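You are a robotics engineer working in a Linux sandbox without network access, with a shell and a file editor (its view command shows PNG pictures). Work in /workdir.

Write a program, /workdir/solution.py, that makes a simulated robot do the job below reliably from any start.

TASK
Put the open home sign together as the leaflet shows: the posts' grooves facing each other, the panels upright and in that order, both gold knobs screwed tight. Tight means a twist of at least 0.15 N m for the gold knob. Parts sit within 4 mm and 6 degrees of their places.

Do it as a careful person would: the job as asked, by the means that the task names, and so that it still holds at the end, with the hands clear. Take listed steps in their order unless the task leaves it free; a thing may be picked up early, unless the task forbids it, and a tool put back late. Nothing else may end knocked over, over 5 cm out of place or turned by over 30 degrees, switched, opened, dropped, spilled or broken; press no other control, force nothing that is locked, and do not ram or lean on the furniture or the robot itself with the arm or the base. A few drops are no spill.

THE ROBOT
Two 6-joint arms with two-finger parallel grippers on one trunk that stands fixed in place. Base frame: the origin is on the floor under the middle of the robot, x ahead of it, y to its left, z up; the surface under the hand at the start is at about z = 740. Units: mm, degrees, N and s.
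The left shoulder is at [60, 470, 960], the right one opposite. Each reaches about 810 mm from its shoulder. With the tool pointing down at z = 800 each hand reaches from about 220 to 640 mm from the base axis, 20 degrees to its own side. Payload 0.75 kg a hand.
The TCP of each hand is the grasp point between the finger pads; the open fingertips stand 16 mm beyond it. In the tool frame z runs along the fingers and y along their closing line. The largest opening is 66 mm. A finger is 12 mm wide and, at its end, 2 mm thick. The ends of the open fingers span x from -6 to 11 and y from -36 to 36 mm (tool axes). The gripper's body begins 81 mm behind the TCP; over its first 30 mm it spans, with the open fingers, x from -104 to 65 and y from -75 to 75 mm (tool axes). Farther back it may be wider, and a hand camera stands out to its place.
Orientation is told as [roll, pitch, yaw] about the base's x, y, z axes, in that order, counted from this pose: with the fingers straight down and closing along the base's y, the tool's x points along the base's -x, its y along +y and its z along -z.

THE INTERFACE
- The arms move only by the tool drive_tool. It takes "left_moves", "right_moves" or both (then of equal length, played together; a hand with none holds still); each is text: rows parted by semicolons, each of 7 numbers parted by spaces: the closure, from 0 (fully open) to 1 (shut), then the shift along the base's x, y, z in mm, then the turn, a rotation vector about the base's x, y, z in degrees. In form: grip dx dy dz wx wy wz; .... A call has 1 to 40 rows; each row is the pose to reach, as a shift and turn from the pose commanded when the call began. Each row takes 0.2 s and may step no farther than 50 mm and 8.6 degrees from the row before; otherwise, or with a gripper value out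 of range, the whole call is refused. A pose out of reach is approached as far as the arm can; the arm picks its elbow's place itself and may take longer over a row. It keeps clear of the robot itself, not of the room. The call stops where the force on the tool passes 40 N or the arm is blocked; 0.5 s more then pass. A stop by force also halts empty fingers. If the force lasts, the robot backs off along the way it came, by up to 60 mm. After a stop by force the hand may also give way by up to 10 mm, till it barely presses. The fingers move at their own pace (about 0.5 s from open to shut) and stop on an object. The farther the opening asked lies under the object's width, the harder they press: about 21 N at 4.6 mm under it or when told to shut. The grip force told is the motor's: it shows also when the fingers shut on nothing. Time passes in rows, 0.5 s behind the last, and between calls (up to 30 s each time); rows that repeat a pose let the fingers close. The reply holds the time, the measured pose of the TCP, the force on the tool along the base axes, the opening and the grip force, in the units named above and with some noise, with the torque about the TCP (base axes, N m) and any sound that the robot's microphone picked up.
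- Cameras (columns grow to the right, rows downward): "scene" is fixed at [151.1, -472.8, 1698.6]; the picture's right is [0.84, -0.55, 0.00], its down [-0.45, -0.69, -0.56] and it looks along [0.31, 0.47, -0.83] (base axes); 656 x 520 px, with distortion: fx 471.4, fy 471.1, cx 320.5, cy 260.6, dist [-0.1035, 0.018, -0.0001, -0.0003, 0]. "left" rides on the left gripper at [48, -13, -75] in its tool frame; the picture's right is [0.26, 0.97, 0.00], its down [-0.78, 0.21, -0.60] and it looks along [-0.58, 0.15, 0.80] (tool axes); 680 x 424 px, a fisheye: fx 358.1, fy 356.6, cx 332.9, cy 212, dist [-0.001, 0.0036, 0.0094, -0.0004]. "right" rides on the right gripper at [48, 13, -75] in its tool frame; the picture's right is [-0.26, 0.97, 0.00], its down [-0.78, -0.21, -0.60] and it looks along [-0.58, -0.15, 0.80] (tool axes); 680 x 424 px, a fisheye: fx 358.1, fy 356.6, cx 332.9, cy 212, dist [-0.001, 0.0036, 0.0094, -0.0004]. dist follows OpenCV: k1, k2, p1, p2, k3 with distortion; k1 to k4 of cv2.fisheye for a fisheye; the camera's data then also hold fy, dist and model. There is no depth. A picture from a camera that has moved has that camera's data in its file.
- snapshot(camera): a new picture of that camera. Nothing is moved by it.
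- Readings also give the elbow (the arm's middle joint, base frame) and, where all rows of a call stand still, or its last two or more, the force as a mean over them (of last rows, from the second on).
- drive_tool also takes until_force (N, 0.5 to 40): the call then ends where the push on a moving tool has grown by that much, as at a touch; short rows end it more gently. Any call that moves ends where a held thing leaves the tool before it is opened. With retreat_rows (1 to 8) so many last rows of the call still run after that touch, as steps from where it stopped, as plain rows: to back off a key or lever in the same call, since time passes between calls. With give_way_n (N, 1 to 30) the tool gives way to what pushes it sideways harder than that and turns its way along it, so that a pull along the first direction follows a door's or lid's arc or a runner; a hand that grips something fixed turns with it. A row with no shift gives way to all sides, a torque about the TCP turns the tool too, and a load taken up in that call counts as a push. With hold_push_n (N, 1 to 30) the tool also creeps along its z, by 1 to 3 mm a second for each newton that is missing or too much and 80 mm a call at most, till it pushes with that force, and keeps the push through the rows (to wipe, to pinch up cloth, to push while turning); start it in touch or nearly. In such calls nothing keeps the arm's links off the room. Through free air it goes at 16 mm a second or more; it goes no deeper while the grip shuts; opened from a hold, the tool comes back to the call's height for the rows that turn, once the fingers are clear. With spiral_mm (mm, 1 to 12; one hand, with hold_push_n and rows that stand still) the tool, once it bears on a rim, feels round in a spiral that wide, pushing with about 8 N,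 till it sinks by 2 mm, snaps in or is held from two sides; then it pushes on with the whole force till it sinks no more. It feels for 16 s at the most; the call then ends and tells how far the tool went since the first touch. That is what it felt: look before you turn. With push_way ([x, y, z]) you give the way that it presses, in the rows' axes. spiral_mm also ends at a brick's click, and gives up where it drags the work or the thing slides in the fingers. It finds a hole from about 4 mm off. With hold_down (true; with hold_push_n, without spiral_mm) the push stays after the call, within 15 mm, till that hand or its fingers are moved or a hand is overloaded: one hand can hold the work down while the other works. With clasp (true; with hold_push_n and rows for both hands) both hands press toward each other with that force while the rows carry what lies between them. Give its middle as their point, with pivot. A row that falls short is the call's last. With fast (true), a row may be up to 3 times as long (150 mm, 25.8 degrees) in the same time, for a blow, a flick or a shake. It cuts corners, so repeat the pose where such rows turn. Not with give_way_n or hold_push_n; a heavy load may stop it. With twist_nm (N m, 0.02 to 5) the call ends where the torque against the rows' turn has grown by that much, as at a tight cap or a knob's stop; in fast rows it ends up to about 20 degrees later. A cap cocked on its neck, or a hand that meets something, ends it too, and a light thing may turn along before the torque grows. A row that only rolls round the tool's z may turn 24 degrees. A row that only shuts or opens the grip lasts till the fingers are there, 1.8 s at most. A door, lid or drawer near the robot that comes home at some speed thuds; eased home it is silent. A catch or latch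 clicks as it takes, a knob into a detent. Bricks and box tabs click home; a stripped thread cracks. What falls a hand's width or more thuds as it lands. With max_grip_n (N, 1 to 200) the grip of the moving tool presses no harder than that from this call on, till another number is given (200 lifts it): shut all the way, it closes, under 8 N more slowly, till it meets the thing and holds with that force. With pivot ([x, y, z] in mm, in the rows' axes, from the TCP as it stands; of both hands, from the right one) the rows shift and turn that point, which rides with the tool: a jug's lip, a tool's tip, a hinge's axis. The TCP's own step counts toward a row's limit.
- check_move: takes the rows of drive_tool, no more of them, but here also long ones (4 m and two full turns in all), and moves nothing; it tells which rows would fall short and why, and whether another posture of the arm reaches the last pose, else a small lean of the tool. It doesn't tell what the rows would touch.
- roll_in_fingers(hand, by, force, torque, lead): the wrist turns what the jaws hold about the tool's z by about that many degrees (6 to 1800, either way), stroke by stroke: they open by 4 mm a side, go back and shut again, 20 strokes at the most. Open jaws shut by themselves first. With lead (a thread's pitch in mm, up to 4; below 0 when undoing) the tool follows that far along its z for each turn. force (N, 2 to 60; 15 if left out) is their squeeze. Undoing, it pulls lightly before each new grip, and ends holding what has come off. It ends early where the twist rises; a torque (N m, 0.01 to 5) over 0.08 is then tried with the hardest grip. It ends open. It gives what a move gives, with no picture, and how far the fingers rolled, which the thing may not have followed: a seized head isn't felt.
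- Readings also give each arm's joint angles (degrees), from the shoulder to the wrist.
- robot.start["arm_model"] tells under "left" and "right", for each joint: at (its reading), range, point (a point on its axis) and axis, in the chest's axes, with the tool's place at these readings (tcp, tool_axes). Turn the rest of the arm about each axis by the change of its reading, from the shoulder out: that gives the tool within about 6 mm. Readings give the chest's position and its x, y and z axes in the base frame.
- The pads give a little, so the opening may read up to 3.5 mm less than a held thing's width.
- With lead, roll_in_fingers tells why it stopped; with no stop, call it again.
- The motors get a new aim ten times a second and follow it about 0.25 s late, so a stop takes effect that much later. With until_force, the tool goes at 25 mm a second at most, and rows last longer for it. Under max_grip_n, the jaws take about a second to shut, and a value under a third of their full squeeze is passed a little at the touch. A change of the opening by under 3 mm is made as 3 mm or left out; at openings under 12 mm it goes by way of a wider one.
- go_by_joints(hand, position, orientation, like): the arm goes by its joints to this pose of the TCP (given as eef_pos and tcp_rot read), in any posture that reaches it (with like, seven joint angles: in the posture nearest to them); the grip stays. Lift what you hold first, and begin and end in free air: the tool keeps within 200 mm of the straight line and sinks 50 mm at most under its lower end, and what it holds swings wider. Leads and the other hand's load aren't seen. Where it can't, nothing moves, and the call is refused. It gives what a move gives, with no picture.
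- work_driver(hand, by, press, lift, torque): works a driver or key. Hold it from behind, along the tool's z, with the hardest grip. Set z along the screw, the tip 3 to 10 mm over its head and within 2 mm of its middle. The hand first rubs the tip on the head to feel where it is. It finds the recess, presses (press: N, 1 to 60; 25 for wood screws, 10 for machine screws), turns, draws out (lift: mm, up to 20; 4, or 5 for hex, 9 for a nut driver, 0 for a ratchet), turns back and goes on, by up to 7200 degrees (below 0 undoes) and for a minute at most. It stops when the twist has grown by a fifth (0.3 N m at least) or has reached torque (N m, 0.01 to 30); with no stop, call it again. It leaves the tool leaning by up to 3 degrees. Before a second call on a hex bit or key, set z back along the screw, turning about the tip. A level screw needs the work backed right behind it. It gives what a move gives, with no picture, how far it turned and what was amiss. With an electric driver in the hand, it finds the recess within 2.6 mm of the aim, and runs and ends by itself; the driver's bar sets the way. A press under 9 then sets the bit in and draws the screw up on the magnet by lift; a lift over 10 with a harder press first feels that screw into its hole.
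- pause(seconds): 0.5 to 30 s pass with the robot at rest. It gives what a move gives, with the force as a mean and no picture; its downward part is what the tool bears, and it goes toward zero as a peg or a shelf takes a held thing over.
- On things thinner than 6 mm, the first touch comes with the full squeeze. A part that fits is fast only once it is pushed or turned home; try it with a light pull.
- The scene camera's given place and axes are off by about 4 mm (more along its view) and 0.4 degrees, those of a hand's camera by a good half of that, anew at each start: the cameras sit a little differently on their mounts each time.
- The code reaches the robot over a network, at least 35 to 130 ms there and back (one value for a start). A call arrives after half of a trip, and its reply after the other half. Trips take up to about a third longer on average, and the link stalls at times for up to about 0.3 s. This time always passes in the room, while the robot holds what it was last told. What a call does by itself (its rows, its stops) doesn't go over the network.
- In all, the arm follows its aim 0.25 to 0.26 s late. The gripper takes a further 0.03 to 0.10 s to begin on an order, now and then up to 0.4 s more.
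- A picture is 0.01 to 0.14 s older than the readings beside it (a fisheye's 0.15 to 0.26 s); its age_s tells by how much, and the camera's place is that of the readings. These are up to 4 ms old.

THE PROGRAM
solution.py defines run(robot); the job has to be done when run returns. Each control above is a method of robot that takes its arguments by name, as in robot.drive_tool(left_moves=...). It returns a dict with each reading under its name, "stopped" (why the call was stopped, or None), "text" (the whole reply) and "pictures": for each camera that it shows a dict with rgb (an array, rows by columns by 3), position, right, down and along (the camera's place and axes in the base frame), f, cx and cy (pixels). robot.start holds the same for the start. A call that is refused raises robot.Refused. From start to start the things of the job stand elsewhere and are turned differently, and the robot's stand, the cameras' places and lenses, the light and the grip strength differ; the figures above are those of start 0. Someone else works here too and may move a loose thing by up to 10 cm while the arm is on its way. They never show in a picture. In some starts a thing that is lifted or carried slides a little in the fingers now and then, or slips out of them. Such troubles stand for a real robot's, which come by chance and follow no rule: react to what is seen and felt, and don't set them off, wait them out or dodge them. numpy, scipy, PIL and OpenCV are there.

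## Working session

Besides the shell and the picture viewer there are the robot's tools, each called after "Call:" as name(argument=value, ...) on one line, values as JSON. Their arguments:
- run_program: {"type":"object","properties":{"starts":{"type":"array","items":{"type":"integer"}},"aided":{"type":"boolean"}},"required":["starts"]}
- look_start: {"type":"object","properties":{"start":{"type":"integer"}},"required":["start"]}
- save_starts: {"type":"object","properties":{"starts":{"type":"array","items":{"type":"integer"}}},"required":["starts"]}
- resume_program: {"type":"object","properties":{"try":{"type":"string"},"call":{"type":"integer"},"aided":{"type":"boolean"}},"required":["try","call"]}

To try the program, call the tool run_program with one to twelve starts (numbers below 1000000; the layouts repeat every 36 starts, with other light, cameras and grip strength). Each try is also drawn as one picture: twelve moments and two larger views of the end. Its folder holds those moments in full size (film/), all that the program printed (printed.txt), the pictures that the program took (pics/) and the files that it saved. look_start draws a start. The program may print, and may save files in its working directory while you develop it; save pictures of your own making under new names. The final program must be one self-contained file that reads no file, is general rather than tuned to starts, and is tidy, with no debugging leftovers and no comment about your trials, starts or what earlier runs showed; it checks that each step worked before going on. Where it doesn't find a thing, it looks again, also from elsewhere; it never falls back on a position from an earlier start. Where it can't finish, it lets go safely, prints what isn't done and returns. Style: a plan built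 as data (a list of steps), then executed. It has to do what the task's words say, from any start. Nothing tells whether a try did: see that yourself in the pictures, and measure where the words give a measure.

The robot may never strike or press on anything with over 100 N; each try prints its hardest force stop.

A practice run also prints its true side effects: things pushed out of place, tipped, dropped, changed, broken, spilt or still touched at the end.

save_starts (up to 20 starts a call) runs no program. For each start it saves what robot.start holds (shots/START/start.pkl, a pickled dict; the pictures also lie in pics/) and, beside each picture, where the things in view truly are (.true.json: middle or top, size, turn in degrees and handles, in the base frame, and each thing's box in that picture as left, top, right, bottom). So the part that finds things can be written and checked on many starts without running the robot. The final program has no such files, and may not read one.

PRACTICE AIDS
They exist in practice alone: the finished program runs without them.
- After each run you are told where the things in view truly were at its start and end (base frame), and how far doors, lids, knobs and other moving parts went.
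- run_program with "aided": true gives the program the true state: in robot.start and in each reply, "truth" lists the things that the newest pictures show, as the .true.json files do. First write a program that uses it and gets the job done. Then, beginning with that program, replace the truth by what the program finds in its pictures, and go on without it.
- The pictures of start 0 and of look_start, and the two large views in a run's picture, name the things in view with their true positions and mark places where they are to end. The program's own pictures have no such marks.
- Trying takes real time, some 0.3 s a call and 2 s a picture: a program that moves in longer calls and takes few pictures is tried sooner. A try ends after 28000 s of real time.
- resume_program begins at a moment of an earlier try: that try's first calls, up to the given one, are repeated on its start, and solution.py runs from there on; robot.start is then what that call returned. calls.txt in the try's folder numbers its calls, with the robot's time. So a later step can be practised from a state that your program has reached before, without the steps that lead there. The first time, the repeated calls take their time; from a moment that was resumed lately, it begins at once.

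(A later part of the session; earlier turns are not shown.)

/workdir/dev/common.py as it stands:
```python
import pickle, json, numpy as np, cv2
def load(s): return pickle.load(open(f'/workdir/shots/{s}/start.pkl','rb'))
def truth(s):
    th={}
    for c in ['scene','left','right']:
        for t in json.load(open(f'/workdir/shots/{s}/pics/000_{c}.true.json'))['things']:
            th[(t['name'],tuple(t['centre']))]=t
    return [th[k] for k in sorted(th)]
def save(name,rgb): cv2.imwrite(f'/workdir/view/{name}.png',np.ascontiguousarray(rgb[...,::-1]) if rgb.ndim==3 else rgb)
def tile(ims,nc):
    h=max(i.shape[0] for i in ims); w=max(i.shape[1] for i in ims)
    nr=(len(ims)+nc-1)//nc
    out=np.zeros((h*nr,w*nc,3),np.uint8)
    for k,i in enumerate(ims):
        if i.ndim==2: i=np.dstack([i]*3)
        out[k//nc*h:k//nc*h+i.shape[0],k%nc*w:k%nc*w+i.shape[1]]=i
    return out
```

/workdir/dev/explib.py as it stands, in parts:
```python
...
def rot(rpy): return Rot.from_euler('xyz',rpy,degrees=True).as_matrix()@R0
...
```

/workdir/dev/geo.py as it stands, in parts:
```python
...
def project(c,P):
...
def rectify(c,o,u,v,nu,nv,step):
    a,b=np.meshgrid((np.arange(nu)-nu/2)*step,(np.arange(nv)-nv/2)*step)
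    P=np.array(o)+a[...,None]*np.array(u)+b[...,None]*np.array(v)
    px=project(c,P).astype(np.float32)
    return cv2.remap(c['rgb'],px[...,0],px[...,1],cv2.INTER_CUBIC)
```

View /workdir/view/a0.png

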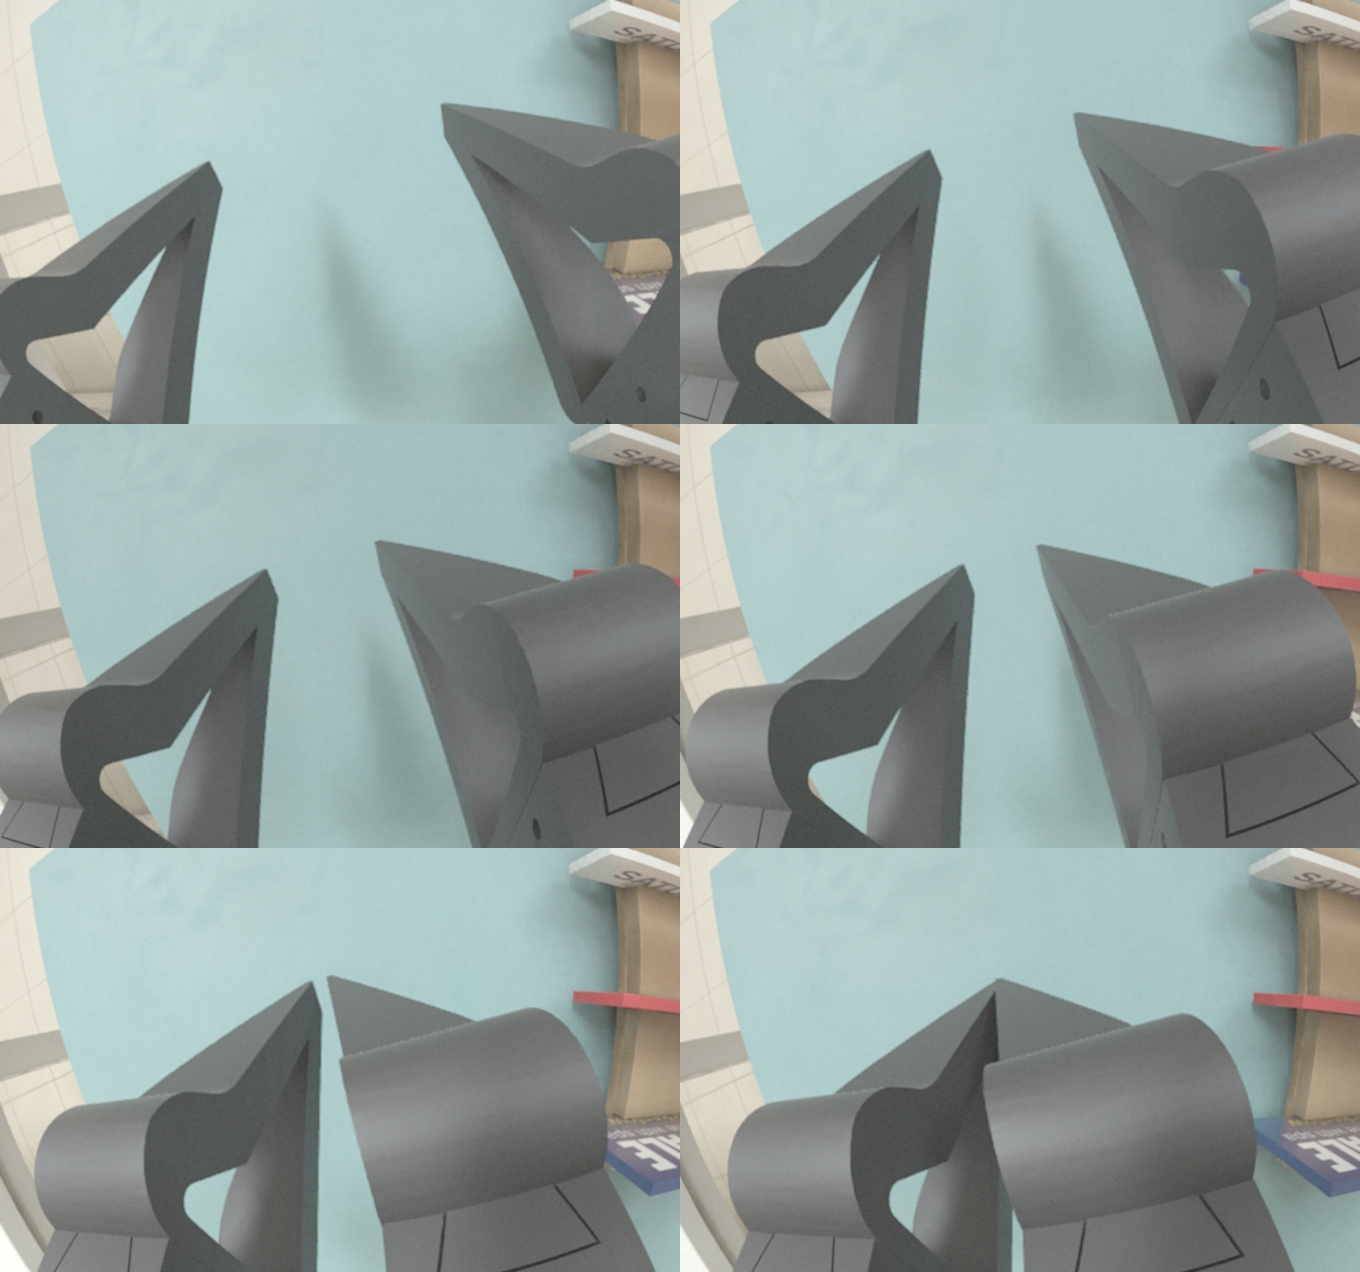

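View /workdir/view/a1.png

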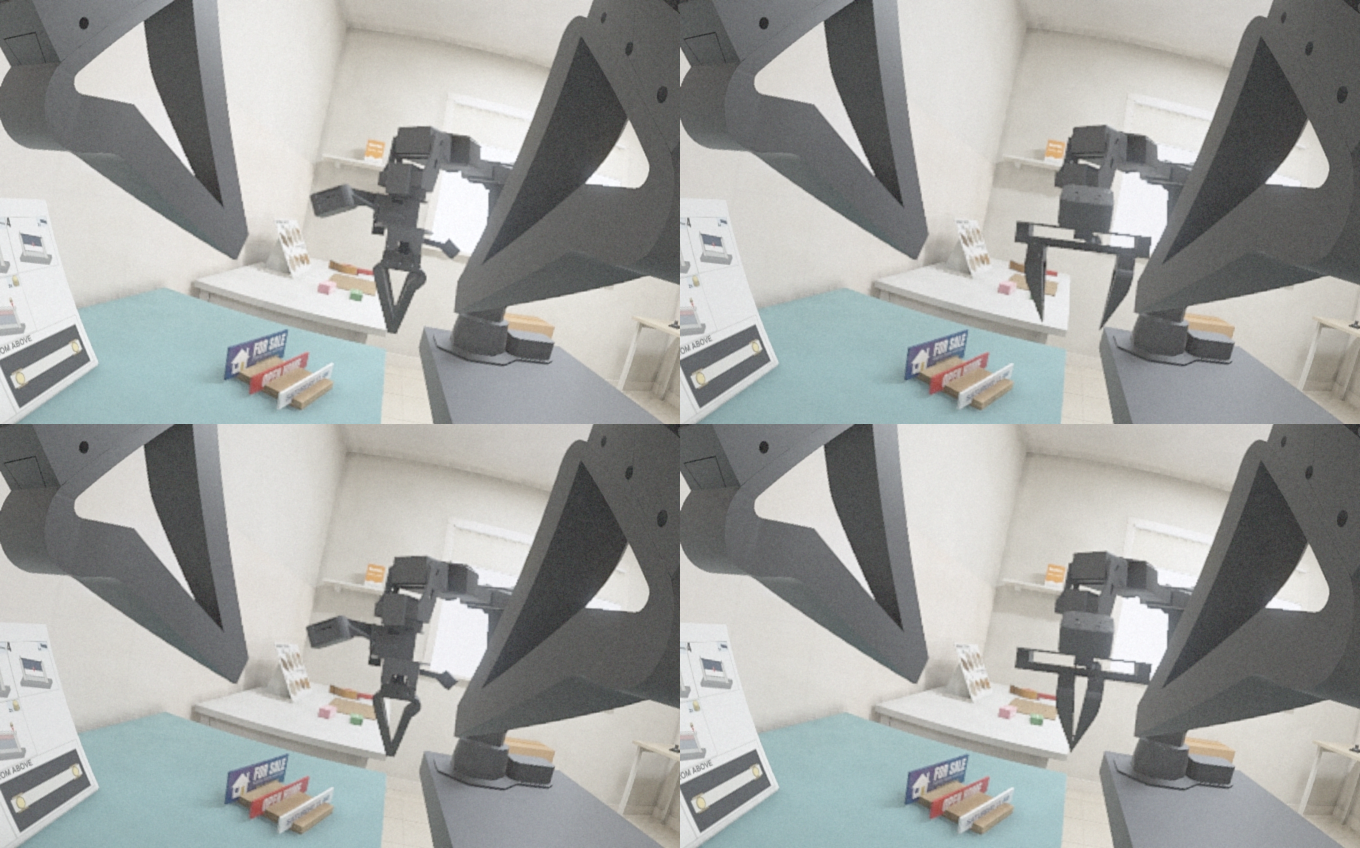

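```bash
cd /workdir/dev; cat > hand.py <<'E'
from common import *; from geo import *; import glob
from explib import rot
L=pickle.load(open(sorted(glob.glob('../runs/*_start11/log.pkl'))[-1],'rb'))
S=[]
for i,(n,k,o) in enumerate(L):
    if n=='snapshot': S.append((list(o['pictures'].values())[0],L[i-1][2]))
ims=[]
for j,(c,rd) in enumerate(S[8:]):
    p=np.array(rd['right_eef_pos']); R=rot(rd['right_tcp_rot'])
    u=R[:,0] if j%2==0 else R[:,1]
    im=rectify(c,p-R[:,2]*100,u,R[:,2],560,720,.5)
    im=(255*(im/255.)**.6).astype(np.uint8)
    for a in range(-140,141,20): cv2.line(im,(280+2*a,0),(280+2*a,720),(255,0,0) if a==0 else (0,160,255),1)
    for a in range(-260,81,20): cv2.line(im,(0,560+2*a),(560,560+2*a),(255,0,0) if a==0 else (0,160,255),1)
    ims.append(im)
save('a0',tile(ims[:2]+ims[3:],3))
# triangulate picked corners
from scipy.optimize import least_squares
W={0:66,2:40,3:29.9,4:20,6:3.9,7:0}
pts={
'tipA':[(0,1,442,104),(2,1,395,113),(3,1,376,117),(4,1,357,121),(6,1,327,129),(0,-1,210,162),(2,-1,251,150),(3,-1,267,146),(4,-1,284,141),(6,-1,312,133)],
'tipB':[(0,1,444,136),(2,1,399,146),(0,-1,222,188),(2,-1,262,178),(3,-1,278,174),(4,-1,294,170),(6,-1,321,165)],
'neck_in':[(0,1,580,167),(2,1,495,186),(3,1,455,194),(0,-1,72,275),(2,-1,126,266),(3,-1,149,260),(4,-1,179,255),(6,-1,226,244)],
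'cyl_in_top':[(2,1,540,171),(3,1,485,180),(4,1,432,191),(6,1,342,211),(7,1,309,218),(2,-1,68,267),(3,-1,95,264),(4,-1,128,258),(6,-1,180,245),(7,-1,200,240)],
'cyl_in_low':[(2,1,597,319),(3,1,541,337),(4,1,483,354),(6,1,383,376),(7,1,343,381),(3,-1,83,384),(4,-1,114,385),(6,-1,171,386)],
'cyl_out_low':[(4,1,668,294),(6,1,604,321),(7,1,573,331),(6,-1,57,383),(7,-1,74,383),(4,-1,14,380)],
'cyl_out_top':[(3,1,640,141),(4,1,606,148),(6,1,535,160),(7,1,505,166),(4,-1,45,266),(6,-1,80,257),(7,-1,97,255)],
'blade_out':[(2,1,585,149),(3,1,562,157),(4,1,528,162),(6,1,475,173),(7,1,452,177),(6,-1,140,250),(7,-1,155,245)],
'hole':[(0,1,582,404),(2,1,512,428)],
}
for nm,obs in pts.items():
    def res(X):
        r=[]
        for k,sg,u,v in obs:
            c,rd=S[k]; p=np.array(rd['right_eef_pos']); R=rot(rd['right_tcp_rot'])
            r+=list(project(c,p+R@[X[0],sg*(X[1]+W[k]/2),X[2]])-[u,v])
        return r
    f=least_squares(res,[10,0,-20]); print(nm,f.x.round(1),np.abs(f.fun).max().round(1))
c,rd=S[0]; p=np.array(rd['right_eef_pos']); R=rot(rd['right_tcp_rot'])
print(R.T@(c['position']-p),R.T@c['right'],R.T@c['down'],R.T@c['along'])
E
python3 hand.py
```

```text
tipA [12.1  0.1 13.3] 1.4
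tipB [ 3.2 -0.3 11.9] 1.7
neck_in [ 22.9   5.9 -40.7] 2.7
cyl_in_top [ 29.6   6.7 -48.2] 9.5
cyl_in_low [ 22.9   7.9 -61. ] 9.9
cyl_out_low [ 23.1  26.3 -61.4] 10.3
cyl_out_top [ 28.9  26.4 -45.6] 11.8
blade_out [ 22.7  22.4 -36.8] 5.2
hole [-11.    6.2 -58.5] 0.8
[ 47.95126577  13.3294624  -73.87646136] [-2.57759120e-01  9.66134039e-01  6.52616163e-05] [-0.77542685 -0.20678497 -0.59668588] [-0.57647465 -0.15392773  0.80246436]
```

View /workdir/view/a0.png

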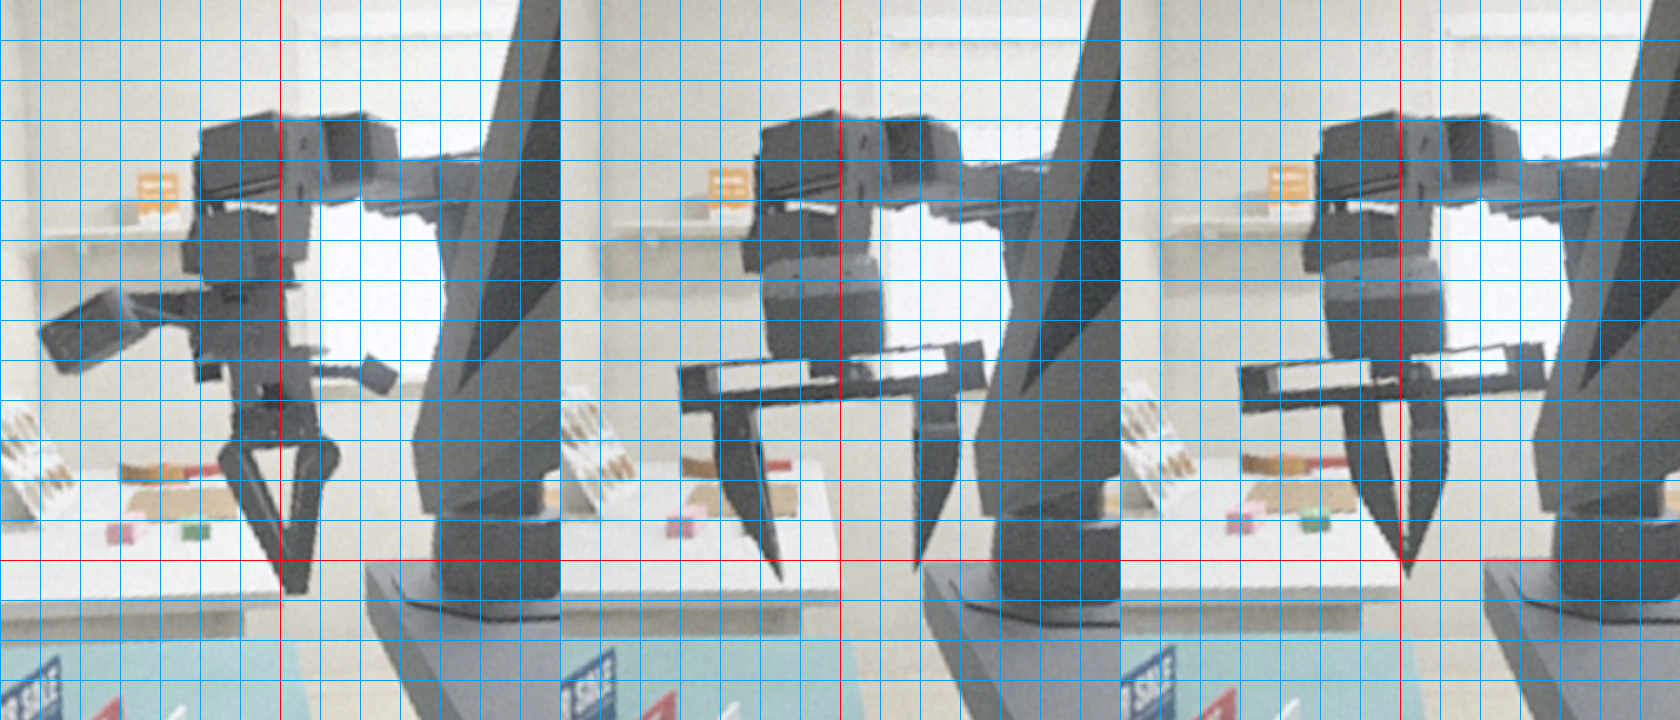

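```bash
cd /workdir/dev; cat > col.py <<'E'
from common import *; from geo import *
def feats(rgb):
    im=cv2.GaussianBlur(rgb.astype(np.float32),(0,0),.7)
    l=np.log(im+8)
    a=l[...,1]-l[...,0]; b=l[...,2]-l[...,1]
    m=(a>.13)&(a<.75)&(np.abs(b)<.22)&(l[...,1]>np.log(60))
    t=np.median(l[m],0)
    l=l-t
    return l[...,1]-l[...,0],l[...,2]-l[...,1],l[...,1],t,m.mean()
H=np.zeros((400,700)); H2=np.zeros((400,700))
for s in range(36):
    d=load(s); o=[]
    for c in ('scene','left','right'):
        a,b,v,t,m=feats(d['pictures'][c]['rgb'])
        o.append('%s %.2f %.2f %.2f (%.2f)'%(c[0],t[1]-t[0],t[2]-t[1],t[1],m))
        H+=np.histogram2d(b.ravel(),a.ravel(),[400,700],[[-1,1],[-2,.5]])[0]
        H2+=np.histogram2d(v.ravel(),a.ravel(),[400,700],[[-2.2,1],[-2,.5]])[0]
    if s%3==0: print(s,o)
f=lambda H:cv2.applyColorMap((np.log1p(H)*25).clip(0,255).astype(np.uint8),cv2.COLORMAP_JET)[...,::-1].copy()
A,B=f(H),f(H2)
for x in np.arange(-2,.5,.25):
    for I in (A,B): cv2.line(I,(int((x+2)*280),0),(int((x+2)*280),400),(255,255,255),1); cv2.putText(I,'%.2f'%x,(int((x+2)*280),12),0,.4,(255,255,255))
for y in np.arange(-1,1,.25): cv2.line(A,(0,int((y+1)*200)),(700,int((y+1)*200)),(255,255,255),1); cv2.putText(A,'%.2f'%y,(0,int((y+1)*200)),0,.4,(255,255,255))
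for y in np.arange(-2,1,.5): cv2.line(B,(0,int((y+2.2)*125)),(700,int((y+2.2)*125)),(255,255,255),1); cv2.putText(B,'%.2f'%y,(0,int((y+2.2)*125)),0,.4,(255,255,255))
save('a0',tile([A,B],2))
E
python3 col.py
```

```text
0 ['s 0.26 -0.01 5.03 (0.30)', 'l 0.24 -0.03 4.97 (0.42)', 'r 0.28 -0.03 5.16 (0.39)']
3 ['s 0.26 0.00 4.86 (0.29)', 'l 0.26 0.07 5.14 (0.45)', 'r 0.25 0.03 4.90 (0.47)']
6 ['s 0.28 0.02 5.04 (0.30)', 'l 0.31 0.05 5.20 (0.49)', 'r 0.26 0.00 5.02 (0.42)']
9 ['s 0.19 -0.02 4.86 (0.30)', 'l 0.26 0.01 4.98 (0.41)', 'r 0.20 -0.02 4.93 (0.45)']
12 ['s 0.26 -0.00 5.09 (0.28)', 'l 0.26 0.01 5.24 (0.45)', 'r 0.25 0.00 4.70 (0.40)']
15 ['s 0.24 -0.04 5.03 (0.31)', 'l 0.22 -0.04 4.95 (0.41)', 'r 0.23 -0.03 5.06 (0.39)']
18 ['s 0.26 -0.00 5.02 (0.35)', 'l 0.26 0.00 5.15 (0.41)', 'r 0.24 -0.03 5.14 (0.41)']
21 ['s 0.18 -0.07 4.94 (0.27)', 'l 0.23 -0.03 4.96 (0.37)', 'r 0.20 -0.06 4.91 (0.41)']
24 ['s 0.25 0.03 5.09 (0.34)', 'l 0.27 0.02 5.18 (0.46)', 'r 0.26 0.04 5.08 (0.37)']
27 ['s 0.27 0.05 5.08 (0.20)', 'l 0.27 0.04 5.18 (0.43)', 'r 0.27 0.06 5.14 (0.45)']
30 ['s 0.20 -0.05 5.06 (0.30)', 'l 0.20 -0.06 4.99 (0.41)', 'r 0.22 -0.04 4.96 (0.38)']
33 ['s 0.21 -0.07 5.20 (0.27)', 'l 0.23 -0.03 5.17 (0.37)', 'r 0.21 -0.04 5.11 (0.37)']
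```

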